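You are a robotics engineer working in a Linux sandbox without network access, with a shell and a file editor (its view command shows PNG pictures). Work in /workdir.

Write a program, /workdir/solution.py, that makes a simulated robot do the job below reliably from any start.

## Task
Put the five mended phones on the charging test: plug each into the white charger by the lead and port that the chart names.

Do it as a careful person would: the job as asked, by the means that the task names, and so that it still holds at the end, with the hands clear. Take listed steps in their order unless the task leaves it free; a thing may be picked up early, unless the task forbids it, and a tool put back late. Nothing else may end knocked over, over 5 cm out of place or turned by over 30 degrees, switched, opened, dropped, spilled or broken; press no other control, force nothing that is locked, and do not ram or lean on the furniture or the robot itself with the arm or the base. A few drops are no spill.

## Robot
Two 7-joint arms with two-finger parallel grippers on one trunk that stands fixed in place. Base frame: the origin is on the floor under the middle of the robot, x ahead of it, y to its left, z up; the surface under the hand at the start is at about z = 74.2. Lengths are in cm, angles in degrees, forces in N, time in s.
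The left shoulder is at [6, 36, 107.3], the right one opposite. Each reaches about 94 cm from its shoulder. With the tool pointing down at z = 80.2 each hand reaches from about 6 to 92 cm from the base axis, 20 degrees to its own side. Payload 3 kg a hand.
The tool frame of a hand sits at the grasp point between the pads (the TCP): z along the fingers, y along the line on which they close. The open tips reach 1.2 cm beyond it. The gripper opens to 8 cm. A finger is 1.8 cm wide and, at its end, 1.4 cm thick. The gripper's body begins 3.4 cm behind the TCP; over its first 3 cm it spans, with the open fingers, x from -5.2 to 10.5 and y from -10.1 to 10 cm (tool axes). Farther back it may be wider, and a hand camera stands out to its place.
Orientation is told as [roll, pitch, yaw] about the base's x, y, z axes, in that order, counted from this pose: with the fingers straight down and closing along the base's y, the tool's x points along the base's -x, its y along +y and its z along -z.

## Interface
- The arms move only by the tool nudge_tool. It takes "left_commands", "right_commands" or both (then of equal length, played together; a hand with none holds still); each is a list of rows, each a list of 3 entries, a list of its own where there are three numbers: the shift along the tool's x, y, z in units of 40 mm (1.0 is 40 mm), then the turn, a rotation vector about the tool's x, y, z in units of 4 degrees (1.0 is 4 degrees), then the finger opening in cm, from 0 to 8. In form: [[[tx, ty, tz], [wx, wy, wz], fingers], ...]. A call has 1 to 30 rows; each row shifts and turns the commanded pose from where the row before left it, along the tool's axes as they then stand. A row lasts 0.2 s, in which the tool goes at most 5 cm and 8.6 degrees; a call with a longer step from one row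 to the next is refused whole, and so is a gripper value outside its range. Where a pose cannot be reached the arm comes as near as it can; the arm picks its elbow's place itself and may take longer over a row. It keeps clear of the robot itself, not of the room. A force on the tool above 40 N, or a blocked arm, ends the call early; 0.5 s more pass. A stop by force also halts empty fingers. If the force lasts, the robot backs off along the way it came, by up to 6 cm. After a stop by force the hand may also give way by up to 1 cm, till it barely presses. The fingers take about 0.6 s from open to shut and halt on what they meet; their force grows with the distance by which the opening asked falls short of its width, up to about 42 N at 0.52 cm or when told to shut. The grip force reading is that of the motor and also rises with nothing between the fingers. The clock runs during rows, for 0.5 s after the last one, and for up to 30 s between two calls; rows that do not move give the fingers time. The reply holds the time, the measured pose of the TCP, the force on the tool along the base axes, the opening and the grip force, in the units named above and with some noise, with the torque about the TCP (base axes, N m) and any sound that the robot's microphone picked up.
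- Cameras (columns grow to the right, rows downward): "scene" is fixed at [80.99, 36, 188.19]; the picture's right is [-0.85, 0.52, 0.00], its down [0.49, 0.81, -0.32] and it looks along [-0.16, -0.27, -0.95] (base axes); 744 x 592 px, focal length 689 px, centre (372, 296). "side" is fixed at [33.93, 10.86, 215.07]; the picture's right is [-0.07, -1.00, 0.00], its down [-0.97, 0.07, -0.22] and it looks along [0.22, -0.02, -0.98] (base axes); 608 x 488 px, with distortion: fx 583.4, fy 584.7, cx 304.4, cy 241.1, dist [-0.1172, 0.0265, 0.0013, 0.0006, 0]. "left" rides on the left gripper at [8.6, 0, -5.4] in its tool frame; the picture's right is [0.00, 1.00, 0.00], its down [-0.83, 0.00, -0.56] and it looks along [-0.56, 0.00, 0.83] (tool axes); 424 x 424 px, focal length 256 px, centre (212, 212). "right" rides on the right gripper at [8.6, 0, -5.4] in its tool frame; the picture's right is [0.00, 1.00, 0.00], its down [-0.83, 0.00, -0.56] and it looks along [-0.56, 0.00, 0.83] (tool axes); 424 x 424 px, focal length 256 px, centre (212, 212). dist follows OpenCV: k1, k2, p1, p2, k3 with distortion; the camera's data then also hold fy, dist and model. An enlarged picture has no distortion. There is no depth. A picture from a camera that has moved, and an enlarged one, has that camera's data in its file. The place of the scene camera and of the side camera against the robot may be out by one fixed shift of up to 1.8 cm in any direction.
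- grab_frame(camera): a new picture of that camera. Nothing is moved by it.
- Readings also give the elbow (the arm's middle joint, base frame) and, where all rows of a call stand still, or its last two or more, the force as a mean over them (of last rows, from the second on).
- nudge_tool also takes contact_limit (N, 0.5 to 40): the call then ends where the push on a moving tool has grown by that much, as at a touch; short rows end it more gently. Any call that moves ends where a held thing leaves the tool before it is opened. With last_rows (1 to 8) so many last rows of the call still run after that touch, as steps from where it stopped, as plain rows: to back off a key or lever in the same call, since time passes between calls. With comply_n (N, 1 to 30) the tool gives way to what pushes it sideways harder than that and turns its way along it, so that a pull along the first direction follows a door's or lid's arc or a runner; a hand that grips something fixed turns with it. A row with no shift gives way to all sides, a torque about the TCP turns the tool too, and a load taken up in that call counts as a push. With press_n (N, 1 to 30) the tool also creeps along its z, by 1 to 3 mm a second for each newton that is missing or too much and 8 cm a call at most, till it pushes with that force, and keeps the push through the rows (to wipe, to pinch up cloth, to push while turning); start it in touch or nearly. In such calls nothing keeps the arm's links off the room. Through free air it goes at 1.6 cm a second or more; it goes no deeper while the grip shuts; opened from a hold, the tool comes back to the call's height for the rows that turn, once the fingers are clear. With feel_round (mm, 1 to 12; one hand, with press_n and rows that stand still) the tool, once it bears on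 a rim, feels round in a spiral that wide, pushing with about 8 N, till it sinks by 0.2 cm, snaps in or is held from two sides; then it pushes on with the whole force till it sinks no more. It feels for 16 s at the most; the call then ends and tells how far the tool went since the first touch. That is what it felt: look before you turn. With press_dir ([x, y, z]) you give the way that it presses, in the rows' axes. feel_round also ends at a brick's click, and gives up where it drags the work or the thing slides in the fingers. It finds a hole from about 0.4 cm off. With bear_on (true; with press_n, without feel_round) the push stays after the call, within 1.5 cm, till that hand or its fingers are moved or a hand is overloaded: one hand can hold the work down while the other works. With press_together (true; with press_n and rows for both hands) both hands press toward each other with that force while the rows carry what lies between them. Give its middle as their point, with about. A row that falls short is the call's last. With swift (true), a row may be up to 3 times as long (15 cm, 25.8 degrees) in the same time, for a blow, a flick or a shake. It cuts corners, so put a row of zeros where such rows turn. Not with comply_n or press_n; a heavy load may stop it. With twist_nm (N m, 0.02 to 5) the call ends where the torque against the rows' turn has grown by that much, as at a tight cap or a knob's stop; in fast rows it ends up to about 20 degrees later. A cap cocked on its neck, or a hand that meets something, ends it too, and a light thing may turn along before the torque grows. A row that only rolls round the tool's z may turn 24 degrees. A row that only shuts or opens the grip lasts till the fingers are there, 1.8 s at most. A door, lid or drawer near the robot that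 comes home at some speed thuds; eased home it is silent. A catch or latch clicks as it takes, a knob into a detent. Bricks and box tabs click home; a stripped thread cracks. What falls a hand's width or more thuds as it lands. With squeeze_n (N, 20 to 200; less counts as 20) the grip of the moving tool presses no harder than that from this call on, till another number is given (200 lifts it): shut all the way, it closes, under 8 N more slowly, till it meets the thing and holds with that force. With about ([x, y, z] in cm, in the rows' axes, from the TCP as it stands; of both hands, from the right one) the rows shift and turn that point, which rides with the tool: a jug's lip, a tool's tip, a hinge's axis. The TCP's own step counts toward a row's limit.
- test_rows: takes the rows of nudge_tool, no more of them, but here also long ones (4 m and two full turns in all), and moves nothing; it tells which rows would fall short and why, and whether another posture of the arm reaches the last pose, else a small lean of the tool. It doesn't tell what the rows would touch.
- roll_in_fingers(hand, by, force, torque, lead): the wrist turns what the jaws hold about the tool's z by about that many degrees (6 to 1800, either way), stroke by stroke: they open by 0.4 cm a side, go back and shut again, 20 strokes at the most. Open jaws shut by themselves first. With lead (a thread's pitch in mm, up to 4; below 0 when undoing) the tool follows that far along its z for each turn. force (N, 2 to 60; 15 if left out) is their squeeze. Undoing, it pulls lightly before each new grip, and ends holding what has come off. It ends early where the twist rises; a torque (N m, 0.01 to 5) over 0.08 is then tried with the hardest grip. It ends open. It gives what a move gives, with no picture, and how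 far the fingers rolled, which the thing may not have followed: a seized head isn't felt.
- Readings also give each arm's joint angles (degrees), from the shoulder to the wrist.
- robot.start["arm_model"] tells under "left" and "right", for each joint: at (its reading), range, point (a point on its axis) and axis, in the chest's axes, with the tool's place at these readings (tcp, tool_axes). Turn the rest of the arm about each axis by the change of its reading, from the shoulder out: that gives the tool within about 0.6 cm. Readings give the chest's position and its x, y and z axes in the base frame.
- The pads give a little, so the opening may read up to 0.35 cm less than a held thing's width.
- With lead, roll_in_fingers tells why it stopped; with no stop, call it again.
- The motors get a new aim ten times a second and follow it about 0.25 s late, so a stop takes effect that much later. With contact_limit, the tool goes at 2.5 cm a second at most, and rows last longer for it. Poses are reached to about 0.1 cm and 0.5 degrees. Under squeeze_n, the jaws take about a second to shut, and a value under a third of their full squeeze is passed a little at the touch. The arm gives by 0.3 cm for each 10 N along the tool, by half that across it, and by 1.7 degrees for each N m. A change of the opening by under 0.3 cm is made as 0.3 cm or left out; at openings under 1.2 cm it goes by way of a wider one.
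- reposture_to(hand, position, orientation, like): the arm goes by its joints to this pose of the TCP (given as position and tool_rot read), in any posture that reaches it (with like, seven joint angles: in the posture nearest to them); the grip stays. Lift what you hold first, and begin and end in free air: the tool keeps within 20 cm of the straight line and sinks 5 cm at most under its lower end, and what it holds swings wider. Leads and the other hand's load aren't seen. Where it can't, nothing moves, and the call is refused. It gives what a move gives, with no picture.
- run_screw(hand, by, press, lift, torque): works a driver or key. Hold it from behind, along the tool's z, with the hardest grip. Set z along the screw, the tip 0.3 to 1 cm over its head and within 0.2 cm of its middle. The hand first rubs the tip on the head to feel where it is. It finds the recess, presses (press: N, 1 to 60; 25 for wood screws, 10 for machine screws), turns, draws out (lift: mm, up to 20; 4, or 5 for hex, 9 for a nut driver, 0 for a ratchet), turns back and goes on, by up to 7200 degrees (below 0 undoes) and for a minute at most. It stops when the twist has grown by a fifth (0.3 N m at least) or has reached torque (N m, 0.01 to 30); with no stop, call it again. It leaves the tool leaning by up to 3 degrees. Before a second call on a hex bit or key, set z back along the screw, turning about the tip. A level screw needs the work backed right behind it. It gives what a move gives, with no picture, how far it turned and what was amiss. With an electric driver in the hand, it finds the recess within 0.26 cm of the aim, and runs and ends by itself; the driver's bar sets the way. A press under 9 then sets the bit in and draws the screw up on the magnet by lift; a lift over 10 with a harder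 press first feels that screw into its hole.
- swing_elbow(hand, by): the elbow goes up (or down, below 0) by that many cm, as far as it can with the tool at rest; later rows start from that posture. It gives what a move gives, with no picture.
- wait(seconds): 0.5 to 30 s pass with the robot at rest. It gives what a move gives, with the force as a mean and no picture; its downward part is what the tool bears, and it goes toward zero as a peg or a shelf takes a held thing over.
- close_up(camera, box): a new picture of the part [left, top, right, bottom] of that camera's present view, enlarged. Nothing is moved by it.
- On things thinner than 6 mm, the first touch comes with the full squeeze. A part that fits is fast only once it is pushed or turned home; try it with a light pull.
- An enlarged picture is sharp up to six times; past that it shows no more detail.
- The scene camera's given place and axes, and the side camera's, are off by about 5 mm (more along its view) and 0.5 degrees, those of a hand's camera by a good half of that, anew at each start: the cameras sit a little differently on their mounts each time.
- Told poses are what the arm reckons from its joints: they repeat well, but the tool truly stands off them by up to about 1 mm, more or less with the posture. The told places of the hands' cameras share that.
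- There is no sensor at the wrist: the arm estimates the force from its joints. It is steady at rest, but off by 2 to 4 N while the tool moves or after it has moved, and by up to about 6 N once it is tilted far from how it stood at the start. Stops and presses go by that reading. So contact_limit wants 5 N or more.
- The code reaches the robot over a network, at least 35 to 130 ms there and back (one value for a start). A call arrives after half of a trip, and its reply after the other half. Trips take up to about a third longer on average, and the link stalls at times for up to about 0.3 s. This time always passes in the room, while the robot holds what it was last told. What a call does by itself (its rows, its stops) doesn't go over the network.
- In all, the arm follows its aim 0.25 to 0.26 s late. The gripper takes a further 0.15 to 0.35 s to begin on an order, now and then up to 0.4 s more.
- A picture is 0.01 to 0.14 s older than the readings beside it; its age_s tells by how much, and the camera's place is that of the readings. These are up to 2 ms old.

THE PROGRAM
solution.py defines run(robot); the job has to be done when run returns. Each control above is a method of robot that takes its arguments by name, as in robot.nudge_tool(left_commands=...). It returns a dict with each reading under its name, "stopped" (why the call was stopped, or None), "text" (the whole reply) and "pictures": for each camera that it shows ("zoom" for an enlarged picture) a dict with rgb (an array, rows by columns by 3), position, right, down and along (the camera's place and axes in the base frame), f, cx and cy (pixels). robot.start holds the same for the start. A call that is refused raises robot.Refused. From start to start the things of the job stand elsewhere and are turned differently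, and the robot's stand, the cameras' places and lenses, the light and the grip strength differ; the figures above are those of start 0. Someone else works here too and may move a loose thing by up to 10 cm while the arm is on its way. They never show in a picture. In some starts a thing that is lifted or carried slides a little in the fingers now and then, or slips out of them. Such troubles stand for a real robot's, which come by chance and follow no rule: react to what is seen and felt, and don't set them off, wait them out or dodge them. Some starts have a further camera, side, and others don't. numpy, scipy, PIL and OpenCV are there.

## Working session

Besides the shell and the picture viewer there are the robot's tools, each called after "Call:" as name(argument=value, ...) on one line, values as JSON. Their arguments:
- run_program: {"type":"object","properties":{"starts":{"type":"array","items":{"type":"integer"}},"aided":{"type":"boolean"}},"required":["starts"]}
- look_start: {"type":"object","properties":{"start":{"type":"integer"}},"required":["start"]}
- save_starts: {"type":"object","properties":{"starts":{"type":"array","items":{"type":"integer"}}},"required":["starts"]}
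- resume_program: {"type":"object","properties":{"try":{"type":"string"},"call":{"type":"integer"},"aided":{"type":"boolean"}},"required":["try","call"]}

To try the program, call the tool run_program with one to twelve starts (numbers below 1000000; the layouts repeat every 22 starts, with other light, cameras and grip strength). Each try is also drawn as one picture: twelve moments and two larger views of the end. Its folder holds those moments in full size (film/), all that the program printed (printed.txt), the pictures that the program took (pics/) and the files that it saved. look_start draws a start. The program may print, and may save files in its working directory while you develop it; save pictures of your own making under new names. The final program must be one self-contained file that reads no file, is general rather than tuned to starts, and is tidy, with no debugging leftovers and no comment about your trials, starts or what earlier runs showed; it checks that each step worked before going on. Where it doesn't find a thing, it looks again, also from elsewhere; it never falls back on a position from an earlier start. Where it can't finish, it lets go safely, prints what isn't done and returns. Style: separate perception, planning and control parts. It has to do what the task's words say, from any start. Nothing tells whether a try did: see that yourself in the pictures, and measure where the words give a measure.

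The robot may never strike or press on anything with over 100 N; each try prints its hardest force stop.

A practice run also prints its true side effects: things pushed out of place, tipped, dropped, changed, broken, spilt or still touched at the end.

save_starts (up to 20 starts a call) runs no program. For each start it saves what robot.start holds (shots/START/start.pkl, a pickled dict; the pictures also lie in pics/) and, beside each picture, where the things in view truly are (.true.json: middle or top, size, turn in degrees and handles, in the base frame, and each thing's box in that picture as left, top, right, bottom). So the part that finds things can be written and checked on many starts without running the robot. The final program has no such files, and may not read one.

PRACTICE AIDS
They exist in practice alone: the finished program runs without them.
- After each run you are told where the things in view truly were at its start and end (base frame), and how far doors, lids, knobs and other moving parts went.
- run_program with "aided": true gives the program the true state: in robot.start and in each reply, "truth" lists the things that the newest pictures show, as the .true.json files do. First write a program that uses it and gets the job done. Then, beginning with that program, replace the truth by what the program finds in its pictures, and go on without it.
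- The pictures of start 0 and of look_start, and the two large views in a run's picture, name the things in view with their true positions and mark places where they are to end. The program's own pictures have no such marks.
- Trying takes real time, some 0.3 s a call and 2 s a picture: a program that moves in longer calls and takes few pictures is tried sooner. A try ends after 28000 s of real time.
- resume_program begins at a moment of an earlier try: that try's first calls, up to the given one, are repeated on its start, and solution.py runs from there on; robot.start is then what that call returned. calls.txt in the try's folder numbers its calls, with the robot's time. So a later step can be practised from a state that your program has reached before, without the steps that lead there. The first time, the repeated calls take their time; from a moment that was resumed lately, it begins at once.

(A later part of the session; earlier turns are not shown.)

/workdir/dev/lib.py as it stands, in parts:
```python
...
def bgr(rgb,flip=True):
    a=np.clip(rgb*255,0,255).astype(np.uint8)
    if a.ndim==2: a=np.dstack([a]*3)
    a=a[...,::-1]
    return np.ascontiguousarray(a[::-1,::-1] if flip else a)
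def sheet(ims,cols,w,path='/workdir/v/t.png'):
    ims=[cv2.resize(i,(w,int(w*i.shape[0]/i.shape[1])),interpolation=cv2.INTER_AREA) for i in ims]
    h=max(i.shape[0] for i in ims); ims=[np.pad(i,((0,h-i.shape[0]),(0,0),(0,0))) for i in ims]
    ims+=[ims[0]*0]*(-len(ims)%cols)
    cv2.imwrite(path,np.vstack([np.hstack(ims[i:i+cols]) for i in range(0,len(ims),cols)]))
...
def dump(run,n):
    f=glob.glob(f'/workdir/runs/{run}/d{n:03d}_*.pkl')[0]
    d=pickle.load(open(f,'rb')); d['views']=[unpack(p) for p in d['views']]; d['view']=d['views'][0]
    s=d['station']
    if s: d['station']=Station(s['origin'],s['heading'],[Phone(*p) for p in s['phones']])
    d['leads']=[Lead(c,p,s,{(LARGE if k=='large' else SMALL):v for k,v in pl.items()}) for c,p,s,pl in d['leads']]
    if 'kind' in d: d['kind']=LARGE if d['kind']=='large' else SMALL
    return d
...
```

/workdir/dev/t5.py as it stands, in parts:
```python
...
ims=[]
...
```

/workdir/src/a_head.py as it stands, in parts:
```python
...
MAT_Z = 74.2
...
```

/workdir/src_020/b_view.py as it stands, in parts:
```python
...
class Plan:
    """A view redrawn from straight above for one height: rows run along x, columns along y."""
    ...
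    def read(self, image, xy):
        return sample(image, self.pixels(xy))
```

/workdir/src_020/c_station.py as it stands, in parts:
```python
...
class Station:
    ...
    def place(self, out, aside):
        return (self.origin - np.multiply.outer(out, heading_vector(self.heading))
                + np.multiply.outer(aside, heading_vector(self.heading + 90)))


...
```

```bash
cd /workdir && cat dev/wrap.py dev/build.sh dev/tr.sh dev/lg.sh dev/see.py dev/t6.py dev/lib.py dev/seats.py; ls runs | tail -30; du -sh runs; df -h . | tail -1; nproc
```

```text
# ---- dev wrapper
import pickle as _pk, time as _tm, traceback as _tb
_LOG=open('log.txt','w'); _N=[0]; _T={}; _JOB=[None]; _CALL=[0]
_NAMES={'green':131,'red':1,'yellow':49,'blue':-137}
def _nm(c):
    c=chroma(c)
    return 'white' if abs(c)<.2 else min(_NAMES,key=lambda n:abs(wrap(np.degrees(np.angle(c))-_NAMES[n])))
def _log(*a):
    j=_JOB[0]; _LOG.write(f"[{_CALL[0]} {j.arms.state['t'] if j else 0:.0f}s] "+' '.join(str(np.round(x,2).tolist()) if isinstance(x,(np.ndarray,np.floating,float)) else str(x) for x in a)+'\n'); _LOG.flush()
def _pack(v):
    k=max(float(v.rgb.max()),1e-3)
    return dict(png=cv2.imencode('.png',np.round(np.clip(v.rgb/k,0,1)*255).astype(np.uint8),[cv2.IMWRITE_PNG_COMPRESSION,1])[1],k=k,position=v.position,axes=v.axes,focal=v.focal,centre=v.centre)
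def _dump(tag,views,**k):
    _N[0]+=1; j=_JOB[0]
    st=j.station and dict(origin=j.station.origin,heading=j.station.heading,phones=[(p.front,p.colour) for p in j.station.phones])
    _pk.dump(dict(k,views=[_pack(v) for v in views],truth=dict(_T),station=st,hand=j.arms.hand,state={a:b for a,b in j.arms.state.items() if a not in('pictures','truth')},call=_CALL[0],
        leads=[(l.colour,l.phone,l.socket,{q.name:p for q,p in l.plugged.items()}) for l in j.leads]),open(f'd{_N[0]:03d}_{tag}.pkl','wb'))
    return f'd{_N[0]:03d}'
def _true(name,kind,near=0):
    for n,t in _T.items():
        if name in n and 'plug' in n and ('large' in n)==(kind is LARGE) and t['_call']>=_CALL[0]-1:
            h=t['yaw']+90
            if near is not None and abs(wrap(h-near))>100: h+=180
            return np.array(t['centre'])-lift(kind.metal/2*heading_vector(h),0),h,t['tilt']
class _Robot:
    def __init__(s,r): s.r=r; s.start=r.start; s.Refused=r.Refused
    def __getattr__(s,n):
        f=getattr(s.r,n)
        def g(**k):
            r=f(**k); _CALL[0]+=1
            for t in r.get('truth') or []: _T[t['name']]=dict(t,_call=_CALL[0])
            if n=='nudge_tool':
                h=_JOB[0].arms.hand
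                ex=[l[:230] for l in r['text'].split('\n') if not l.startswith(('left_','right_','t:','chest')) and 'joints allow' not in l and l.strip() and not l.startswith(('stops so far','hardest press'))]
                ex=[l.replace('the commanded pose is now the measured one','').replace("the commanded pose now lies on the row's line, as far along as the tool got",'').replace('the force on the tool changed by as much as was asked','contact').replace('it sank and bears again, or is held from two sides','sank').replace('tool went since the first touch','went') for l in ex]
                if k.get('contact_limit')==7 and len(ex)==1 and 'contact' in ex[0]: ex=[]
                o={a:b for a,b in k.items() if 'commands' not in a and a!='press_dir'}
                if k.get('contact_limit',0)>15: ex=[l for l in ex if 'contact' not in l and l!='heard: snap']
                if ex: _log('   .',h[0],o,r[h+'_position'],r[h+'_tool_rot'],'F',r[h+'_force'],r[h+'_opening'],ex)
            return r
        return g
_T0=Tinted.__init__
def _ti(s,view,colour): _T0(s,view,colour); s.name=_nm(colour); s.colour=colour
Tinted.__init__=_ti
_S0=Scene.__init__
def _sc(s,view,station,leads):
    t=_tm.process_time(); _S0(s,view,station,leads)
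    o=[]
    for l in leads:
        for k in KINDS:
            if k in l.plugged: continue
            p=s.plugs.get((l,k)); tr=[t for n,t in _T.items() if _nm(l.colour) in n and 'plug' in n and ('large' in n)==(k is LARGE) and t['_call']>=_CALL[0]-10]
            e=''
            if p and tr:
                d=np.linalg.norm(p.ahead(k.metal/2)-tr[0]['centre'][:2]); a=abs(wrap(2*(p.heading-tr[0]['yaw']-90)))/2
                if d>.7 or a>10: e=f' !ERR {d:.1f} {a:.0f}'
            if not p and tr: e=f" !true {station.local(tr[0]['centre']).round(1)} z{tr[0]['centre'][2]} t{tr[0]['tilt']}"
            o.append(f"{_nm(l.colour)[0]}{k.name[0].upper()}"+(f"({station.local(p.xy)[0]:.0f},{station.local(p.xy)[1]:.0f},{p.heading:.0f}|{p.score:.2f})" if p else '(-)')+e)
    _log('SCENE',_dump('scene',[view]),' '.join(o),f'cpu{_tm.process_time()-t:.1f}')
Scene.__init__=_sc
_C0=Job.carry_out; _STEP=[None]
def _co(s,step):
    _STEP[0]=step
    _log('STEP',_nm(step.lead.colour),step.kind.name,step.hand,'cost',float(step.cost),'cord',step.by_cord,'at',s.station.local(step.xy),'pitch/turn/head',step.grip.pitch,step.grip.turn,round(wrap(step.heading)),'goal',step.goal and (s.station.local(step.goal.position).round(1).tolist(),round(wrap(step.goal.yaw-step.grip.turn))),'way',[(s.station.local(p.position).round().tolist(),round(wrap(p.yaw-step.grip.turn))) for p in step.way])
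    try: _C0(s,step)
    except Trouble as e: _log('TROUBLE',e); raise
Job.carry_out=_co
_A0=Job.aim
def _aim(s,step):
    c0=s.eyes.close; V=[]
    s.eyes.close=lambda *a:(V.append(c0(*a)),V[-1])[1]
    try: g=_A0(s,step)
    finally:
        del s.eyes.close
        if V: d=_dump('aim',V,colour=step.lead.colour,kind=step.kind.name,xy=step.xy,heading=step.heading,by_cord=step.by_cord)
    t=_true(_nm(step.lead.colour),step.kind,step.heading)
    if t and not step.by_cord:
        t=(t[0],t[1],t[2]); q=step.grip.pose(t[0][:2],t[1]); _log('  aim',d,'err',((g.position-q.position)@tool_axes(0,t[1]+180))[:2],round(wrap(g.yaw-t[1])),'z',t[0][2],'tilt',t[2])
    else: _log('  aim',d)
    return g
Job.aim=_aim
_D0=Arms.touch_down
def _td(s,pose):
    r=_D0(s,pose); _log('  touch',float(r)); return r
Arms.touch_down=_td
_G0=Arms.grip
def _gr(s,o):
    r=_G0(s,o)
    if o==0 and s.pose().position[2]<90: _log('  grip',r,s.reading('grip_force'))
    return r
Arms.grip=_gr
_P0=fit_port
def fit_port(views,kind,near,heading):
    r=_P0(views,kind,near,heading); _log('  port',_dump('port',views,kind=kind.name,near=near,heading=heading),r[0],'moved',r[0]-near,'score',r[1]); return r
_H0=fit_held_plug
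def fit_held_plug(views,kind,usual,level):
    r=_H0(views,kind,usual,level); st=_STEP[0]; t=_true(_nm(st.lead.colour),kind); p=_JOB[0].arms.pose()
    _log('  held',_dump('held',views,colour=st.lead.colour,kind=kind.name),((r[0]-usual)@level.T)[::2],'up',r[1][0],'roll',r[1][1],'score',float(r[2]),*(('true',(t[0]-p.position-p.axes@usual)[::2],'up',t[2]-90) if t else ())); return r
_F0=find_gap
def find_gap(view,station,lead,kind):
    r=_F0(view,station,lead,kind); t=_true(_nm(lead.colour),kind)
    _log('  gap',_dump('gap',[view],colour=lead.colour,kind=kind.name),_nm(lead.colour),kind.name,r and (round(float(r[1]),2),round(r[0].score,2)),*(('true',t[0]+[kind.length/2,0,0],'port',lead.plugged[kind]) if t else ())); return r
_J0=Job.__init__
def _ji(s,robot): _J0(s,robot); _JOB[0]=s
Job.__init__=_ji
_R0=Job.read_orders
def _ro(s):
    s.leads=_R0(s); _log('ORDERS',s.station.origin,s.station.heading,s.station.local([p.front for p in s.station.phones])[:,0],[(_nm(l.colour),int(l.phone),s.station.local(l.socket).round(1).tolist()) for l in s.leads],'cam',[((s.eyes.places[h]-CAMERA_PLACE)@CAMERA_AXES.T).round(2).tolist() for h in HANDS]); return s.leads
Job.read_orders=_ro
_S1=Job.seat
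_PU=Arms.push; _PS=[]
def _pu(s,target,force):
    r=_PU(s,target,force); _PS.append(f"{r:.2f}"+'s'*('snap' in s.heard)+'~'*(not s.state['stopped'])); return r
Arms.push=_pu
_DH=Job.drive_home
def _dh(s,kind):
    _PS.clear(); _DH(s,kind); _log('  home',' '.join(_PS),s.arms.pose().position)
Job.drive_home=_dh
def _se(s,kind,seated):
    _PS.clear(); r=_S1(s,kind,seated); _log('  seat',r,'off',s.arms.pose().position-seated.position,'pushes',' '.join(_PS)); return r
Job.seat=_se
_L0=Job.let_go
_TR=[0]
def _lg(s):
    _L0(s); _TR[0]+=1
    if _TR[0]==6: _log('DEV ABORT'); raise Trouble('dev abort')
Job.let_go=_lg
_PH=Job.push_home
def _ph(s,lead,plug): _log('PUSH_HOME',_nm(lead.colour),plug.kind.name); _PH(s,lead,plug)
Job.push_home=_ph
_SW=Arms.swing_to
def _sw(s,target):
    t0=s.state['t']; _SW(s,target); q=s.reading('joint angles'); e=np.linalg.norm(s.pose().position-target.position)
    ex=[l[:150] for l in s.state['text'].split('\n') if not l.startswith(('left_','right_','t:','chest','stops so far')) and l.strip()]
    if abs(q[2])>35 or e>.5 or s.state['stopped'] or [l for l in ex if 'leant' in l or 'heard' in l]: _log('  swing',s.hand,np.round(q).tolist(),float(e),ex)
Arms.swing_to=_sw
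Job.ROUNDS=30
_run0=run
def run(robot):
    t=_tm.time()
    try: _run0(_Robot(robot))
    except Exception:
        _log('CRASH',_tb.format_exc()); print(_tb.format_exc()[-700:])
    _log('END real',round(_tm.time()-t),'cpu',round(_tm.process_time()))
#!/bin/bash
# build.sh [dev]
cd /workdir; cat src/[a-z]_*.py > solution.py
[ "$1" = dev ] && cat dev/wrap.py >> solution.py
python -c "import ast;ast.parse(open('solution.py').read())" && python -m pyflakes solution.py 2>/dev/null | head; wc -l solution.py
#!/bin/bash
# tr.sh RUN : steps and troubles only
grep -E "STEP|TROUBLE|   \. |PUSH_HOME|CRASH|swing|!ERR|!true|held .*score 0\.[0-7]" /workdir/runs/$1/log.txt | sed -E "s/^\[([0-9]+) [0-9]+s\]/\1/; s/stopped in row [0-9]+ \((left|right) hand\): //g; s/pitch\/turn\/head/pth/; s/, /,/g; s/ cpu[0-9.]+//; s/the commanded pose.*//; s/'//g; s/\.0([] ,)])/\1/g; s/ (goal None|way \[\]|cord 0 )/ /g; s/\|(0\.9[0-9]|1\.00)\)/)/g; s/contact_limit/cl/; s/(STEP \w)\w+ (\w)\w+ (\w)\w+/\1\U\2\E\3/; s/([0-9]\.[0-9])[0-9]/\1/g; s/a move was stopped: //; s/the force on the tool changed by as much as was asked/contact/" | awk -v a=${2:-0} -v b=${3:-99999} '$1>=a && $1<=b' | cut -c1-${W:-170}
#!/bin/bash
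# lg.sh RUN [from] [to]  compact log; ALL=1 keeps routine lines
F='touch -?0\.[01]|grip 1\.(0[6-9]|1$|1 |4[4-9]|5 |5[01])|seat True|port d.*score (1\.0|0\.[789])|feel4 .*snap,sank|aim d[0-9]+ err \[-?0\.[012][0-9]?,-?0\.[01][0-9]?\] -?[0-2] z 74\.[3-6] tilt (8[6-9]|9[0-4])|held d[0-9]+ \[-?0\.[01][0-9]?,-?0\.[01][0-9]?\] up -?[0-4]\.. score (1\.0|0\.[6-9])'
[ -n "$ALL" ] && F='^$'
[ -z "$LAY" ] && F="$F|    lay "
cat -n /workdir/runs/$1/log.txt | sed -n "${2:-1},${3:-9999}p" | grep -v -E "\[.hardest press[^]]*N.\]$|swing|grip 0" | sed -E "s/^ *[0-9]+\t//; s/\{'press_n': 25.0, 'feel_round': ([0-9]+)\}/feel\1/; s/stopped in row [0-9]+ \((left|right) hand\): //g; s/the (left|right) went/went/; s/score ([0-9]\.[0-9]{2})[0-9]+/score \1/; s/pitch\/turn\/head/pth/; s/, /,/g; s/ cpu[0-9.]+//; s/the commanded pose.*//; s/'//g; s/^\[([0-9]+) [0-9]+s\]/\1/; s/\.0([] ,)])/\1/g; s/ (goal None|way \[\]|cord 0 )/ /g; s/\|(0\.9[0-9]|1\.00)\)/)/g" | grep -v -E "$F|port d.*score 1$|held d[0-9]+ \[-?0(\.[01][0-9]?)?,-?0(\.[01][0-9]?)?\] up -?[0-4](\.5)? score (1 |0\.[6-9])|aim d[0-9]+ err \[-?0(\.[012][0-9]?)?,-?0(\.[01][0-9]?)?\] -?[0-2] z 74\.[3-6] tilt (8[6-9]|9[0-4])|touch -?0$|aim d[0-9]+$" | cut -c1-${W:-210}
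import sys
exec(open('/workdir/dev/lib.py').read())
run=sys.argv[1]; cols=int(sys.argv[2]); w=int(sys.argv[3]); ims=[]
for n in sys.argv[4:]:
    d=dump(run,int(n))
    for v in d['views']:
        i=bgr(v.rgb); i=cv2.resize(i,(w,int(w*i.shape[0]/i.shape[1])),interpolation=cv2.INTER_AREA); cv2.putText(i,n,(5,20),0,.6,(0,255,255),2); ims.append(i)
sheet(ims,cols,w)
exec(open('/workdir/dev/lib.py').read())
# planner on dumps: t6.py run n n n
start=pickle.load(open(sorted(glob.glob('/workdir/shots/*/start.pkl'))[0],'rb'))
reach=Reach(start); ims=[]
COL={'green':(0,255,0),'red':(0,0,255),'yellow':(0,255,255),'blue':(255,128,0),'white':(255,0,255)}
for a in sys.argv[1:]:
    run,n=a.split(':'); d=dump(run,int(n)); view,station,leads=d['view'],d['station'],d['leads']
    t=time.time(); sc=Scene(view,station,leads); t1=time.time()
    kind=LARGE if any(LARGE not in l.plugged for l in leads) else SMALL
    pl=Planner(reach); step=pl.choose(sc,station,leads,kind,d['hand']); t2=time.time()
    def show(s): return s and f"{nm(s.lead.colour)} {s.hand[0]} c{s.cost:.1f} cord{s.by_cord} p{s.grip.pitch:.0f} t{s.grip.turn:.0f} "+(f"goal {station.local(s.goal.position).round(0)} {wrap(s.goal.yaw):.0f}" if s.goal else 'IN')
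    print(a,f'{t1-t:.1f}s {t2-t1:.1f}s ->',show(step))
    for l in leads:
        if kind not in l.plugged:
            di=cheapest(pl.plug_ins(l,kind)); print('    ',nm(l.colour),'burden %.1f rank %.1f'%(sc.burden(l,kind),pl.rank(l,kind)),'ready' if pl.is_ready(di) else '',show(di),'|',show(cheapest(pl.shifts(l,kind))))
    corners = station.place(np.array([48, 48, -4, -4]), np.array([-40, 40, -40, 40]))
    plan = Plan(view, MAT_Z + 0.5, corners.min(axis=0), corners.max(axis=0), 10); im=bgr(plan.rgb,False)
    P=lambda xy:tuple(map(int,plan.pixels(xy)))
    for (l,k),p in sc.plugs.items(): cv2.arrowedLine(im,P(p.xy),P(p.ahead(3)),COL[nm(l.colour)],1)
    for (l,k),h in sc.hidden.items():
        if k is kind:
            for r in h: cv2.circle(im,P(r),2,COL[nm(l.colour)],-1)
    if step:
        cv2.circle(im,P(step.xy),10,(0,128,255),2)
        if step.goal: cv2.arrowedLine(im,P(step.goal.position),P(step.goal.position[:2]+4*heading_vector(step.goal.yaw-step.grip.turn)),(0,128,255),3)
        if step.way:
            pts=[q.position for q in step.way]+[step.goal.position if step.goal else step.lead.socket-(3,0,0)]
            for u,v in zip(pts,pts[1:]): cv2.arrowedLine(im,P(u),P(v),(255,255,0),2,tipLength=.1)
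    ims.append(np.ascontiguousarray(im[::-1,::-1]))
sheet(ims,3,620)
import glob,pickle,sys,time
exec(''.join(open(f).read() for f in sorted(glob.glob('/workdir/src/[a-z]_*.py'))))
def load(path):
    d=pickle.load(open(path,'rb'))
    whole=View.of(d['full']); tiles=[View.of(t) for t in d['tiles']]
    v=View.joined(whole,tiles) if len(tiles)>1 else tiles[0]
    d['whole']=whole; d['T']={t['name']:t for t in d['truth'] or []}
    return v,d
S17=[23,25,27,30,34,39,41,42]
def bgr(rgb,flip=True):
    a=np.clip(rgb*255,0,255).astype(np.uint8)
    if a.ndim==2: a=np.dstack([a]*3)
    a=a[...,::-1]
    return np.ascontiguousarray(a[::-1,::-1] if flip else a)
def sheet(ims,cols,w,path='/workdir/v/t.png'):
    ims=[cv2.resize(i,(w,int(w*i.shape[0]/i.shape[1])),interpolation=cv2.INTER_AREA) for i in ims]
    h=max(i.shape[0] for i in ims); ims=[np.pad(i,((0,h-i.shape[0]),(0,0),(0,0))) for i in ims]
    ims+=[ims[0]*0]*(-len(ims)%cols)
    cv2.imwrite(path,np.vstack([np.hstack(ims[i:i+cols]) for i in range(0,len(ims),cols)]))
def unpack(p):
    rgb=cv2.imdecode(p['png'],cv2.IMREAD_COLOR).astype(np.float32)/255*p['k']
    return View(rgb,p['position'],p['axes'],p['focal'],p['centre'])
def dump(run,n):
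    f=glob.glob(f'/workdir/runs/{run}/d{n:03d}_*.pkl')[0]
    d=pickle.load(open(f,'rb')); d['views']=[unpack(p) for p in d['views']]; d['view']=d['views'][0]
    s=d['station']
    if s: d['station']=Station(s['origin'],s['heading'],[Phone(*p) for p in s['phones']])
    d['leads']=[Lead(c,p,s,{(LARGE if k=='large' else SMALL):v for k,v in pl.items()}) for c,p,s,pl in d['leads']]
    if 'kind' in d: d['kind']=LARGE if d['kind']=='large' else SMALL
    return d
_NAMES={'green':131,'red':1,'yellow':49,'blue':-137}
def nm(c):
    c=chroma(c)
    return 'white' if abs(c)<.2 else min(_NAMES,key=lambda n:abs(wrap(np.degrees(np.angle(c))-_NAMES[n])))
import sys,glob,re
for r in sorted(sum([glob.glob(f'/workdir/runs/{g}') for g in sys.argv[1:]],[])):
    try: L=open(r+'/log.txt').read().split('\n')
    except OSError: continue
    o=[];g=0;gaps=[]
    for l in L:
        m=re.search(r'STEP (\w+) (\w+) (\w+)',l)
        if m: cur=m[1][0]+m[2][0].upper()+m[3][0]
        m=re.search(r'grip (1\.\d+) ([\d.]+)',l)
        if m: g=m[2]
        m=re.search(r'seat (\w+) off \[(.*)\] pushes (.*)',l)
        if m:
            p=m[3].split(); o.append(cur+('' if m[1]=='True' else '!!')+(f"[{' '.join(p)}]" if len(p)>1 else ''))
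        m=re.search(r'home (.*) \[',l)
        if m and len(m[1].split())>2: o.append('h:'+m[1])
        m=re.search(r'gap d\d+ (\w+) (\w+) (None|\((\S+),)',l)
        if m and (m[3]=='None' or abs(float(m[4]))>.2): gaps.append(m[1][0]+m[2][0].upper()+(m[4] or '-'))
    print(r.split('/')[-1],g,' '.join(o),'| gaps',' '.join(gaps),'|',L[-2][-22:])
017_start34
017_start39
017_start41
017_start42
018_start0
018_start25
018_start27
018_start34
019_start0
019_start23
019_start25
019_start27
019_start34
019_start39
020_start0
020_start25
020_start27
020_start39
021_start39
022_start39
023_start25
024_start25
024_start39
024_start46
024_start48
024_start50
024_start52
024_start54
024_start57
025_start52
2.3G	runs
/dev/vda        252G  3.8G   78G   5% /
2
```

```bash
cd /workdir && cat dev/elb.py; cat dev/x_elb.py | head -60; python dev/elb.py 025_start52 2>&1 | cut -c1-170 | head -70
```

```text
import sys,glob,pickle
for f in sorted(glob.glob(f'/workdir/runs/{sys.argv[1]}/d*.pkl')):
    d=pickle.load(open(f,'rb')); s=d['state']; h=d['hand']
    print(f.split('/')[-1][:9],d['call'],h[0],[round(x) for x in s[h+'_position']],[round(x) for x in s[h+'_tool_rot'][1:]],'elbow',[round(x) for x in s[h+'_elbow']],'q',[round(x) for x in s[h+'_joint angles']])

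def run(robot):
    A=Arms(robot); A.reach.wall=54.
    A.use('right'); A.rest(); A.hand='left'; A.fingers['left']=2.
    def P(x,y,z,w,p=-15.): return Pose(np.array([x,y,z],float),p,float(w))
    def nud(*ts):
        rows=A.rows(ts,2.0); o=[]
        for i in range(0,len(rows),5): A.play(rows[i:i+5]); o.append(round(A.reading('elbow')[1]))
        return o
    def q(): return np.round(A.reading('joint angles')).astype(int).tolist()
    def e(t): return round(54-11.5-float(A.reach.elbow_room('left',t)))
    for g,t,m,en in [((59,26,78),(45,20,-84),(47,6,-49),(58,2.6,0)),((50.8,15.4,13),(47,23,-108),(43,10,-68),(53,2.6,0)),
                     ((55,17,-85),(38,3,50),(42,13,60),(48,27,0)),((52,14,-109),(36,28,30),(43,34,-20),(51,23,0)),((40,8,110),(40,-5,70),(44,4,35),(53,6,0))]:
      print('CASE',g,t)
      for mode in 'AB':
        A.swing_to(P(46.6,-1,111,0,22.))
        if mode=='A': h=nud(P(g[0],g[1],86,g[2],0.),P(g[0],g[1],84,g[2]))
        else: A.swing_to(P(g[0],g[1],95,g[2],0.)); h=nud(P(g[0],g[1],86,g[2],0.),P(g[0],g[1],84,g[2]))
        up=nud(P(g[0],g[1],114,g[2])); qu=q()
        T=P(t[0],t[1],114,t[2])
        if mode=='A': ov=nud(T); A.swing_to(T); ov+=['fix',round(A.reading('elbow')[1])]
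        else: A.swing_to(T); ov=[round(A.reading('elbow')[1])]
        qt=q()
        dn=nud(T.at(110),P(m[0],m[1],94,m[2]),P(en[0],en[1],85,en[2]))
        print(mode,'hover',h,'up',up,qu[:3],'model',e(P(g[0],g[1],114,g[2])),'over',ov,qt[:3],'model',e(T),'down',dn)
```

```bash
cd /workdir && dev/tr.sh 024_start54 | cut -c1-200; echo; python dev/seats.py '024*'
```

```text
42 STEP yLr cost 4.3 at [16.4,11.1] pth -15 0 79  way [([31,4],52),([23,14],12)]
82 STEP rLl cost 21.8 at [12.2,4.1] pth 0 0 -103 goal ([17,-3],0) way [([26,18],-115),([32,6],-75)]
113 STEP rLl cost 3.5 at [16.7,-2.9] pth -15 0 -14  way [([34,-0],-39),([24,-9],-9)]
153 STEP wLr cost 23.9 at [14.9,-13.7] pth -15 0 120  way [([29,-18],73),([25,-5],33)]
192 STEP bLr cost 28.9 at [11.2,-17.1] pth 0 0 114 goal ([15.5,-16.5],0) way [([37,-28],73),([33,-15],33)]
223 STEP bLr cost 18.9 at [15.7,-16.5] pth -15 0 4  way [([16,-21],115),([22,-9],75)]
261 STEP gLl cost 45.6 cord 2 at [8.9,22.3] pth -15 0 -85 goal ([20,24],0) way [([30,39],-124),([37,28],-69)]
293 SCENE d023 gL(16,25,25) gS(-) !true [27.  38.8] z74.3 t90 rS(37,2,133) yS(27,1,-113) wS(27,-21,-96|0.8) bS(14,-22,-64)
293 STEP gLl cost 18.6 at [15.7,24.7] pth -15 0 25  way [([26,21],-84),([24,7],-49)]
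303    . l {cl: 8.0} [49.5,21.3,114.1] [-0.2,-14.9,-32.6] F [0.3,2,0.3] 1.5 [the left forearm leant on something,up to 11 N,the arm was blocked (forearm on something outs
303 TROUBLE the arm was blocked (forearm on something outside); 
304    . l {cl: 8.0} [52.0,22.4,100.0] [0,-14.9,-3.6] F [0.2,0.4,0.6] 1.5 [the left forearm leant on something,up to 10 N]
321 STEP gLl cost 33.6 at [15.6,24.7] pth -15 0 48  way [([26,21],-84),([24,7],-49)]
331    . l {cl: 8.0} [49.9,21.4,114.1] [0,-14.8,-18] F [-0.1,0.6,0.6] 1.5 [the left forearm leant on something,up to 12 N,the arm was blocked (forearm on something outsid
331 TROUBLE the arm was blocked (forearm on something outside); 
332    . l {cl: 8.0} [52.3,22.5,100.0] [0.1,-15.2,14.6] F [1,-0.2,0.4] 1.5 [the left forearm leant on something,up to 9 N]
349 STEP gLl cost 44.5 cord 2 at [17.2,20.7] pth -15 0 59 goal ([18.5,28.5],0) way [([35,4],50),([26,14],60)]
379 STEP gLl cost 19.5 at [12.6,27.1] pth -15 0 66  way [([26,21],-84),([24,7],-49)]
389    . l {cl: 8.0} [50.4,22.1,114.1] [0.1,-15,-20.2] F [0.6,1.4,0.7] 1.5 [the left forearm leant on something,up to 13 N,the arm was blocked (forearm on something outsi
389 TROUBLE the arm was blocked (forearm on something outside); 
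390    . l {cl: 8.0} [54.1,24.0,100.2] [0.2,-15.2,21] F [0.8,0.2,1.4] 1.5 [the left forearm leant on something,up to 7 N]
407 STEP gLl cost 37.4 at [12.2,27.0] pth -15 0 78  way [([26,21],-84),([24,7],-49)]
417    . l {cl: 8.0} [51.5,22.3,113.8] [0,-14.3,-8.6] F [0.1,2.1,1.2] 1.5 [the left forearm leant on something,up to 67 N,the arm was blocked (forearm on something outsid
417 TROUBLE the arm was blocked (forearm on something outside); 
435 STEP gLl cost 46.3 cord 2 at [12.1,22.7] pth -15 0 76 goal ([20,30],0) way [([38,43],-90),([38,30],-45)]
445    . l {cl: 8.0} [51.5,26.8,114.3] [0.1,-15,30.2] F [2.1,1.4,0.5] 0.2 [the left forearm leant on something,up to 18 N,the arm was blocked (forearm on something outsid
445 TROUBLE the arm was blocked (forearm on something outside); 
446    . l {cl: 8.0} [54.7,24.3,100.5] [0.1,-15,50.5] F [-0.9,1.2,1.6] 0.2 [the left forearm leant on something,up to 9 N]
463 STEP gLl cost 47.6 cord 3 at [14.9,22.7] pth 0 0 85 goal ([19.2,30],0) way [([36,6],50),([27,16],60)]
494 STEP gLl cost 30.6 at [14.2,28.8] pth -15 0 -21  way [([26,21],-84),([24,7],-49)]
546 STEP ySl cost 29.1 at [26.7,0.6] pth -15 0 -112  
583 STEP gSl cost 3 at [26.5,10.5] pth -15 0 120  
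591 TROUBLE the fingers do not hold the lead properly: 0.6 cm

024_start25 38.7 bLr wLr yLl gLr rLl rSl ySl wSl gSl bSl[1.73 1.32s] | gaps  |  END real 1480 cpu 120
024_start39 27.0 yLl rLl wLl bLl gLl[1.71 1.00s] gSl bSl wSl ySl h:1.39s 1.17s 1.45s | gaps gL- gL- gL- gL- gL- |  END real 1247 cpu 120
024_start46 26.2 rLl wLr gLl yLl bLl wSl[1.76 1.17s] bSl ySl rSl gSl | gaps  | s] END real 913 cpu 71
024_start48 42.0 yLl bLr wLr!![2.06 2.06 2.10 2.26 2.04] wLr rLl[1.73 1.21s~] gLl gSl wSl[1.37 1.11s] rSr[1.76 1.75 1.75 1.74 1.20s] bSr[1.67 1.34s] ySr[1.65 1.25s] | gaps  | s] END real 856 cpu 69
024_start50 27.9 yLl rLl wLr bLr gLl gSl bSr wSr rSl ySl[1.69 1.03s] | gaps  | s] END real 932 cpu 71
024_start52 41.0 yLl rLl[1.61 1.21s] bLl wLl gLl gSl wSl bSl rSl ySl | gaps yL-0.22 gL-0.26 yL-0.24 gL-0.24 | s] END real 840 cpu 66
024_start54 35.8 yLr[1.46 1.30s] rLl wLr bLr gLl[1.68 1.25s] ySl | gaps  | ] END real 1106 cpu 84
024_start57 37.5 yLr[1.47 1.13s] rLl wLr[1.98 1.43 1.29s] gLl bLl wSr!![1.78 1.75 1.73 1.69 1.31 1.34 1.30] wSr!![1.30 1.29 1.32 1.32 1.16 1.15 1.31 1.31 1.32 1.32] wSr!![1.31 1.30 1.29 1.30 1.28 1.14 1.29 1.28 1.27 1.27] gSl bSr rSr[1.67 1.42 0.85s] ySl | gaps  |  END real 1546 cpu 146
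```

```bash
cd /workdir && ls runs/025_start52; cat runs/025_start52/printed.txt | cut -c1-260
```

```text
calls.txt
film
film.png
pics
printed.txt
solution.py
CASE (59, 26, 78) (45, 20, -84)
A hover [31, 32, 33, 33, 30] up [32, 34, 34, 35] [24, -3, -8] model 32 over [37, 40, 44, 48, 49, 'fix', 37] [12, -28, 4] model 40 down [36, 33, 31, 27, 24]
B hover [30, 26] up [30, 33, 35] [45, -4, -28] model 32 over [37] [12, -28, 4] model 40 down [36, 33, 31, 27, 24]
CASE (50.8, 15.4, 13) (47, 23, -108)
A hover [30, 31, 31, 29] up [32, 35, 37, 37] [29, -18, -1] model 38 over [40, 44, 46, 47, 'fix', 37] [10, -22, 1] model 38 down [36, 35, 32, 29, 24]
B hover [31, 29] up [33, 35, 37] [27, -19, 1] model 38 over [37] [11, -22, 0] model 38 down [36, 35, 32, 29, 24]
CASE (55, 17, -85) (38, 3, 50)
A hover [30, 30, 32, 35] up [34, 33, 33, 33] [-12, -11, 27] model 34 over [30, 25, 21, 17, 'fix', 34] [26, -18, 23] model 37 down [34, 33, 33, 35, 35]
B hover [30, 32] up [33, 34, 34, 34] [4, -9, 12] model 34 over [34] [25, -18, 24] model 37 down [34, 33, 33, 35, 35]
CASE (52, 14, -109) (36, 28, 30)
A hover [30, 30, 32, 34] up [34, 33, 32, 32] [-11, -11, 29] model 34 over [30, 26, 21, 16, 'fix', 44] [21, -53, 0] model 52 down [44, 44, 39, 31, 29]
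B hover [30, 32] up [33, 33, 33] [1, -10, 18] model 34 over [43] [21, -53, 0] model 52 down [44, 44, 41, 32, 29]
CASE (40, 8, 110) (40, -5, 70)
A hover [29, 29, 30, 31, 31, 30, 29, 28] up [30, 32, 34] [26, -13, 15] model 35 over [33, 33, 34, 34, 33, 30, 26, 22, 19, 'fix', 14] [132, 49, -102] model 28 down [14, 14, 13, 13]
B hover [45, 40] up [43, 45, 45] [120, -35, -63] model 35 over [14] [132, 49, -102] model 28 down [13, 14, 13, 13]
```

```bash
cd /workdir && head -30 runs/025_start52/calls.txt | cut -c1-200; grep -n -B1 -A1 reposture runs/025_start52/calls.txt | sed -n 20,50p | cut -c1-160; rm -rf runs/*/pics
```

```text
1 2.2 s reposture_to
2 4.7 s reposture_to
3 7.7 s reposture_to
4 10.0 s nudge_tool
5 11.6 s nudge_tool
6 13.2 s nudge_tool
7 14.7 s nudge_tool
8 15.7 s nudge_tool
9 17.4 s nudge_tool
10 19.0 s nudge_tool
11 20.6 s nudge_tool
12 21.3 s nudge_tool
13 22.9 s nudge_tool
14 24.5 s nudge_tool
15 26.2 s nudge_tool
16 27.9 s nudge_tool
17 28.9 s nudge_tool
18 30.9 s reposture_to
19 32.5 s nudge_tool
20 34.1 s nudge_tool
21 35.6 s nudge_tool
22 37.2 s nudge_tool
23 38.2 s nudge_tool
24 39.6 s nudge_tool
25 41.7 s reposture_to
26 43.6 s reposture_to
27 45.1 s nudge_tool
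28 46.1 s nudge_tool
29 47.7 s nudge_tool
30 49.2 s nudge_tool
39:39 67.0 s reposture_to
40-40 68.5 s nudge_tool
--
51-51 84.2 s nudge_tool
52:52 86.3 s reposture_to
53-53 87.8 s nudge_tool
--
58-58 95.6 s nudge_tool
59:59 97.8 s reposture_to
60:60 99.8 s reposture_to
61-61 101.5 s nudge_tool
--
65-65 107.3 s nudge_tool
66:66 111.6 s reposture_to
67-67 113.1 s nudge_tool
--
72-72 121.2 s nudge_tool
73:73 123.3 s reposture_to
74-74 124.9 s nudge_tool
--
85-85 141.2 s nudge_tool
86:86 143.6 s reposture_to
87-87 145.1 s nudge_tool
--
92-92 152.5 s nudge_tool
93:93 155.8 s reposture_to
94:94 158.9 s reposture_to
95-95 160.5 s nudge_tool
--
100-100 166.9 s nudge_tool
101:101 171.8 s reposture_to
```

```bash
cd /workdir && dev/tr.sh 024_start39 | cut -c1-220; echo; dev/tr.sh 024_start57 | cut -c1-220
```

```text
25   swing left [-21,9,41,124,-49,22,60] 0.0 []
43 STEP yLl cost 17.0 at [15.8,-0.0] pth -15 180 101 goal ([19.7,-3],0) way [([37,-17],90),([37,-3],45)]
74 STEP yLl cost 7.2 at [19.9,-3.1] pth -15 0 2  way [([28,-3],73),([24,10],33)]
112 STEP rLl cost 28.4 at [23.3,15.9] pth -15 0 -113  way [([23,14],-94),([24,0],-54)]
152 SCENE d011 gL(13,16,-18|0.8) gS(-) !true [12.5 17.2] z74.5 t90 rS(20,15,30) yS(28,-8,-101) wL(17,-18,83) wS(13,-19,91|0.6) bL(15,-12,83) bS(13,-12,97)
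152 STEP wLr cost 50.7 at [17.0,-17.9] pth -15 0 83  way [([34,-7],32),([22,0],2)]
159 TROUBLE something lies under the fingers
175 SCENE d013 gL(13,16,-18|0.8) gS(-) !true [12.5 17.2] z74.5 t90 rS(20,15,31) yS(28,-8,-100) wL(17,-18,83) wS(13,-19,92|0.6) bL(15,-12,85) bS(13,-12,97)
175 STEP wLl cost 52.8 cord 10 at [18.7,-30.0] pth -15 180 79 goal ([27.4,25.5],0) 
203 SCENE d015 gL(13,17,-2|0.8) gS(-) !true [12.9 19. ] z74.5 t90 rS(20,15,33) yS(28,-8,-101) wL(17,20,-43) wS(18,12,-38) bL(15,-12,85) bS(12,-12,89)
203 STEP wLl cost 34.2 cord 2 at [20.1,22.8] pth -15 0 -42 goal ([20,27],0) way [([38,13],90),([38,27],45)]
233 SCENE d017 gL(13,17,-2|0.8) gS(-) !true [12.9 19.1] z74.5 t90 rS(20,15,34) yS(28,-8,-100) wL(16,26,0) wS(35,14,-140|0.8) bL(15,-12,85) bS(12,-12,89)
233 STEP wLl cost 22.4 at [16.1,26.0] pth -15 0 0  way [([34,-4],25),([21,2],-5)]
274 SCENE d021 gL(13,17,-2|0.8) gS(-) !true [12.9 19.1] z74.5 t90 rS(20,15,34) yS(28,-8,-101) wS(35,-10,-138) bL(15,-12,85) bS(12,-12,89)
274 STEP bLr cost 34.6 at [15.1,-11.9] pth -15 0 85 goal ([15.8,-22.5],0) way [([36,-26],65),([31,-14],15)]
307 SCENE d023 gL(13,17,-3|0.8) gS(-) !true [12.9 19.1] z74.5 t90 rS(20,15,34) yS(28,-8,-100) wS(35,-10,-138|0.8) bL(15,-22,-7) bS(37,-30,-103)
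307 STEP bLl cost 19.7 at [15.0,-22.3] pth -15 0 -7  way [([27,-20],65),([21,-8],50)]
347 SCENE d027 gL(13,17,-2|0.8) gS(-) !true [12.9 19.1] z74.5 t90 rS(20,15,34) yS(28,-8,-100) wS(35,-10,-139|0.8) bS(25,-21,-101)
347 STEP gLl cost 50.2 cord 3 at [17.7,17.2] pth -15 0 5 goal ([19.5,-15],0) way [([38,0],-87),([37,-13],-47)]
354 TROUBLE the fingers do not hold the lead properly: 0.3 cm
369 STEP gLl cost 56.3 at [12.6,17.7] pth -15 0 0  way [([34,1],-25),([22,-5],5)]
375 TROUBLE something lies under the fingers
390 STEP gLl cost 60.4 cord 10 at [24.4,15.4] pth -15 0 26 goal ([26.5,-15],0) 
417 STEP gLl cost 33.6 cord 4 at [20.4,-4.5] pth -15 0 36 goal ([20.5,-21],0) way [([37,-4],-94),([38,-17],-54)]
447 SCENE d035 gL(14,-20,31) gS(35,-8,111) rS(21,17,78) yS(28,-8,-101) wS(24,6,83|0.6) !ERR 20 44 bS(25,-21,-101)
447 STEP gLl cost 23.5 at [13.5,-20.3] pth -15 0 31  way [([34,1],-25),([22,-5],5)]
497 STEP gSl cost 35 at [35.9,5.4] pth -15 0 144  
534 STEP bSl cost 35 at [24.1,-21.2] pth -15 0 -102  
574 STEP wSl cost 36.3 at [32.1,-12.9] pth -15 0 -124  
612 STEP ySl cost 3.3 at [27.5,-8.0] pth -15 0 -101  
653 STEP rSl cost 57.7 at [13.7,10.1] pth 0 0 62 goal ([26,10.5],40) 
662    . l {cl: 8.0} [61.5,23.9,81.8] [-0.2,-0.3,48.9] F [5,-1.5,-1.4] 1.1 [contact; ]
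662 TROUBLE contact; 
663    . l {cl: 8.0} [61.5,24.0,83.6] [0,0.1,48.5] F [0.2,-0.9,-0.6] 1.1 [heard: pop,contact; ]
704 STEP gLl cost 63.0 cord 5 at [14.7,11.0] pth -15 0 -63 goal ([15.3,26.9],-80) 
730 SCENE d081 gL(-) !true [15.2 18.7] z75 t90 rS(10,9,22)
742 SCENE d082 gL(-) !true [15.2 18.7] z75 t90 rS(10,9,29)
755 SCENE d083 gL(-2,19,-5|0.8) !ERR 18.1 74 rS(10,9,16|0.6)
755 STEP gLl cost 57.8 cord 5 at [3.7,22.4] pth -15 0 -43 goal ([16.8,25.4],-80) 
758 TROUBLE the lead is not where it was seen
771 SCENE d085 gL(-) !true [15.2 18.7] z75 t90 rS(10,9,22)
783 STEP gLl cost 35.7 at [14.9,19.3] pth -15 0 -114  
785 TROUBLE the lead is not where it was seen

42 STEP yLr cost 9.4 at [21.5,-5.9] pth -15 0 101  way [([31,-3],63),([24,9],28)]
83 STEP rLl cost 18.7 at [23.5,15.5] pth -15 0 -108  way [([31,8],-60),([25,-4],-30)]
124 STEP wLr cost 19.8 at [24.5,-11.5] pth -15 0 91  way [([34,-4],25),([22,1],-5)]
169 STEP gLl cost 49.1 cord 6 at [8.1,23.7] pth -15 0 -106 goal ([24,15],0) 
196 STEP gLl cost 45.6 at [15.9,12.9] pth -15 0 -11  way [([19,20],-114),([24,7],-64)]
202 TROUBLE something lies under the fingers
217 STEP gLr cost 45.6 cord 4 at [21.9,13.7] pth 0 180 -4 goal ([23.2,-13.5],0) way [([38,-0],-100),([41,-13],-50)]
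248 STEP gLl cost 20.6 at [18.1,-14.7] pth -15 0 -22  way [([19,20],-114),([24,7],-64)]
288 STEP bLr cost 49.1 cord 6 at [3.9,-26.4] pth 0 0 115 goal ([23.7,-15],0) 
315 STEP bLr cost 35.6 cord 3 at [20.5,-13.9] pth -15 0 -4 goal ([21,22.5],0) way [([37,5],94),([38,19],54)]
345 STEP bLl cost 21.1 at [15.7,21.6] pth -15 0 -22  way [([34,3],25),([22,9],-5)]
385 STEP gSr cost 15.0 at [20.2,14.2] pth -15 0 110 goal ([20.2,20.8],40) 
422 STEP wSr cost 1.7 at [36.4,-8.0] pth -15 0 -162  
474   held d043 [0.0,0.2] up 6.5 roll 0 score 0.7 true [-0.3,0.2] up 23
511   held d045 [0.0,0.2] up 6 roll 0 score 0.7 true [-0.3,0.2] up 23
536 TROUBLE the plug does not go in
554 SCENE d046 gS(20,21,83) rS(31,12,121) yS(29,-8,-115|0.8) wS(3,10,77|0.5) !ERR 39.2 86 bS(36,-4,-148)
554 STEP gSl cost 41.6 at [20.1,20.8] pth -15 0 83  
591 SCENE d050 rS(31,12,121) yS(28,-9,-116|0.8) wS(3,-10,-84|0.7) !ERR 34.4 67 bS(36,-4,-148)
591 STEP bSr cost 35.4 at [36.3,-4.4] pth -15 0 -148  
628 SCENE d054 rS(31,12,121) yS(29,-8,-115|0.8) wS(3,10,78|0.5) !ERR 39.2 85
628 STEP rSr cost 46.4 at [30.9,12.2] pth -15 0 121  
668 SCENE d058 yS(29,-8,-116|0.8) wS(3,10,83|0.5) !ERR 39 80
668 STEP ySl cost 25.5 cord 4 at [26.4,-2.6] pth 0 0 -103 goal ([27.1,12],-80) 
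695 SCENE d060 yS(30,6,-125) wS(3,-10,-84|0.7) !ERR 34.7 67
695 STEP ySl cost 38.8 at [29.7,5.6] pth -15 0 -125  
730 SCENE d064 wS(3,-10,-85|0.6) !ERR 34.7 68
742 SCENE d065 wS(2,-12,-101|0.7) !ERR 35.2 84
755 SCENE d066 wS(-) !true [37.4 -9.1] z74.6 t90
767 SCENE d067 wS(-) !true [37.4 -9.1] z74.6 t90
767 STEP wSr cost 54.1 cord 2 at [20.6,7.3] pth -15 0 90 goal ([27.8,-10.7],-40) 
774 TROUBLE the fingers do not hold the lead properly: 0 cm
789 SCENE d069 wS(-) !true [37.4 -9.1] z74.6 t90
802 SCENE d070 wS(2,-12,-102|0.7) !ERR 35.2 85
815 SCENE d071 wS(-) !true [37.4 -9.1] z74.6 t90
827 SCENE d072 wS(-) !true [37.4 -9.1] z74.6 t90
827 STEP wSl cost 46.4 cord 2 at [31.8,-11] pth 0 0 -180 goal ([26.7,-6.5],-80) 
842    . l {} [49.0,-7.6,94.5] [0,0.1,-79.6] F [-0.2,0.5,-2.7] 2.4 [heard: thud]
854 SCENE d074 wS(3,-10,-82|0.7) !ERR 32 17
866 SCENE d075 wS(2,-12,-102|0.7) !ERR 32.3 37
879 SCENE d076 wS(-) !true [ 34.6 -13.1] z74.7 t80
891 SCENE d077 wS(-) !true [ 34.6 -13.1] z74.7 t80
903 SCENE d078 wS(-) !true [ 34.6 -13.1] z74.7 t80
916 SCENE d079 wS(2,-12,-102|0.7) !ERR 32.3 37
929 SCENE d080 wS(-) !true [ 34.6 -13.1] z74.7 t80
941 SCENE d081 wS(-) !true [ 34.6 -13.1] z74.7 t80
941 STEP wSl cost 50.1 cord 2 at [29.6,-11.1] pth 0 0 -143 goal ([26.7,-6.5],-80) 
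957   swing left [18,27,19,75,5,97,37] 0.0 [heard: thud]
968 SCENE d083 wS(3,-10,-85|0.7) !ERR 30.4 16
980 SCENE d084 wS(2,-12,-103|0.7) !ERR 30.9 2
993 SCENE d085 wS(33,-11,-129|0.7) !ERR 0.3 28
993 STEP wSr cost 3 at [33.2,-10.6] pth -15 0 -129  
996 TROUBLE the lead is not where it was seen
1009 SCENE d087 wS(-) !true [ 33.2 -10.8] z74.9 t63
1022 SCENE d088 wS(2,-12,-102|0.7) !ERR 30.9 1
1035 SCENE d089 wS(33,-11,-129|0.7) !ERR 0.3 28
1035 STEP wSr cost 19.2 at [33.2,-10.6] pth -15 0 -129  
1038 TROUBLE the lead is not where it was seen
1051 SCENE d091 wS(33,-11,-136|0.5) !ERR 0.4 35
1051 STEP wSl cost 21.0 cord 2 at [30.3,-8.0] pth 0 0 -127 goal ([26.7,-6.5],-80) 
1060 TROUBLE the fingers do not hold the lead properly: 0 cm
```

```bash
cd /workdir && cat > dev/crop.py <<'E'
exec(open('/workdir/dev/lib.py').read())
# crop.py run out aside half n n n : plan-view crops of scene dumps
run=sys.argv[1]; o,a,h=map(float,sys.argv[2:5]); ims=[]
for n in sys.argv[5:]:
    d=dump(run,int(n)); st=d['station']; c=st.place(o,a)
    pl=Plan(d['view'],MAT_Z+.5,c-h,c+h,400/(2*h)); i=bgr(pl.rgb); cv2.putText(i,n,(5,20),0,.6,(0,255,255),2); ims.append(i)
sheet(ims,4,400)
E
python dev/crop.py 024_start57 34 -8 9 46 64 66 67 76 78 85 87; cp v/t.png v/a.png; python dev/see.py 024_start57 4 380 40 41 42 43 45; ls runs/024_start57 | sed -n 36,48p
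```

```text
d035_gap.pkl
d036_gap.pkl
d037_gap.pkl
d038_gap.pkl
d039_aim.pkl
d040_port.pkl
d041_held.pkl
d042_port.pkl
d043_held.pkl
d044_port.pkl
d045_held.pkl
d046_scene.pkl
d047_aim.pkl
```

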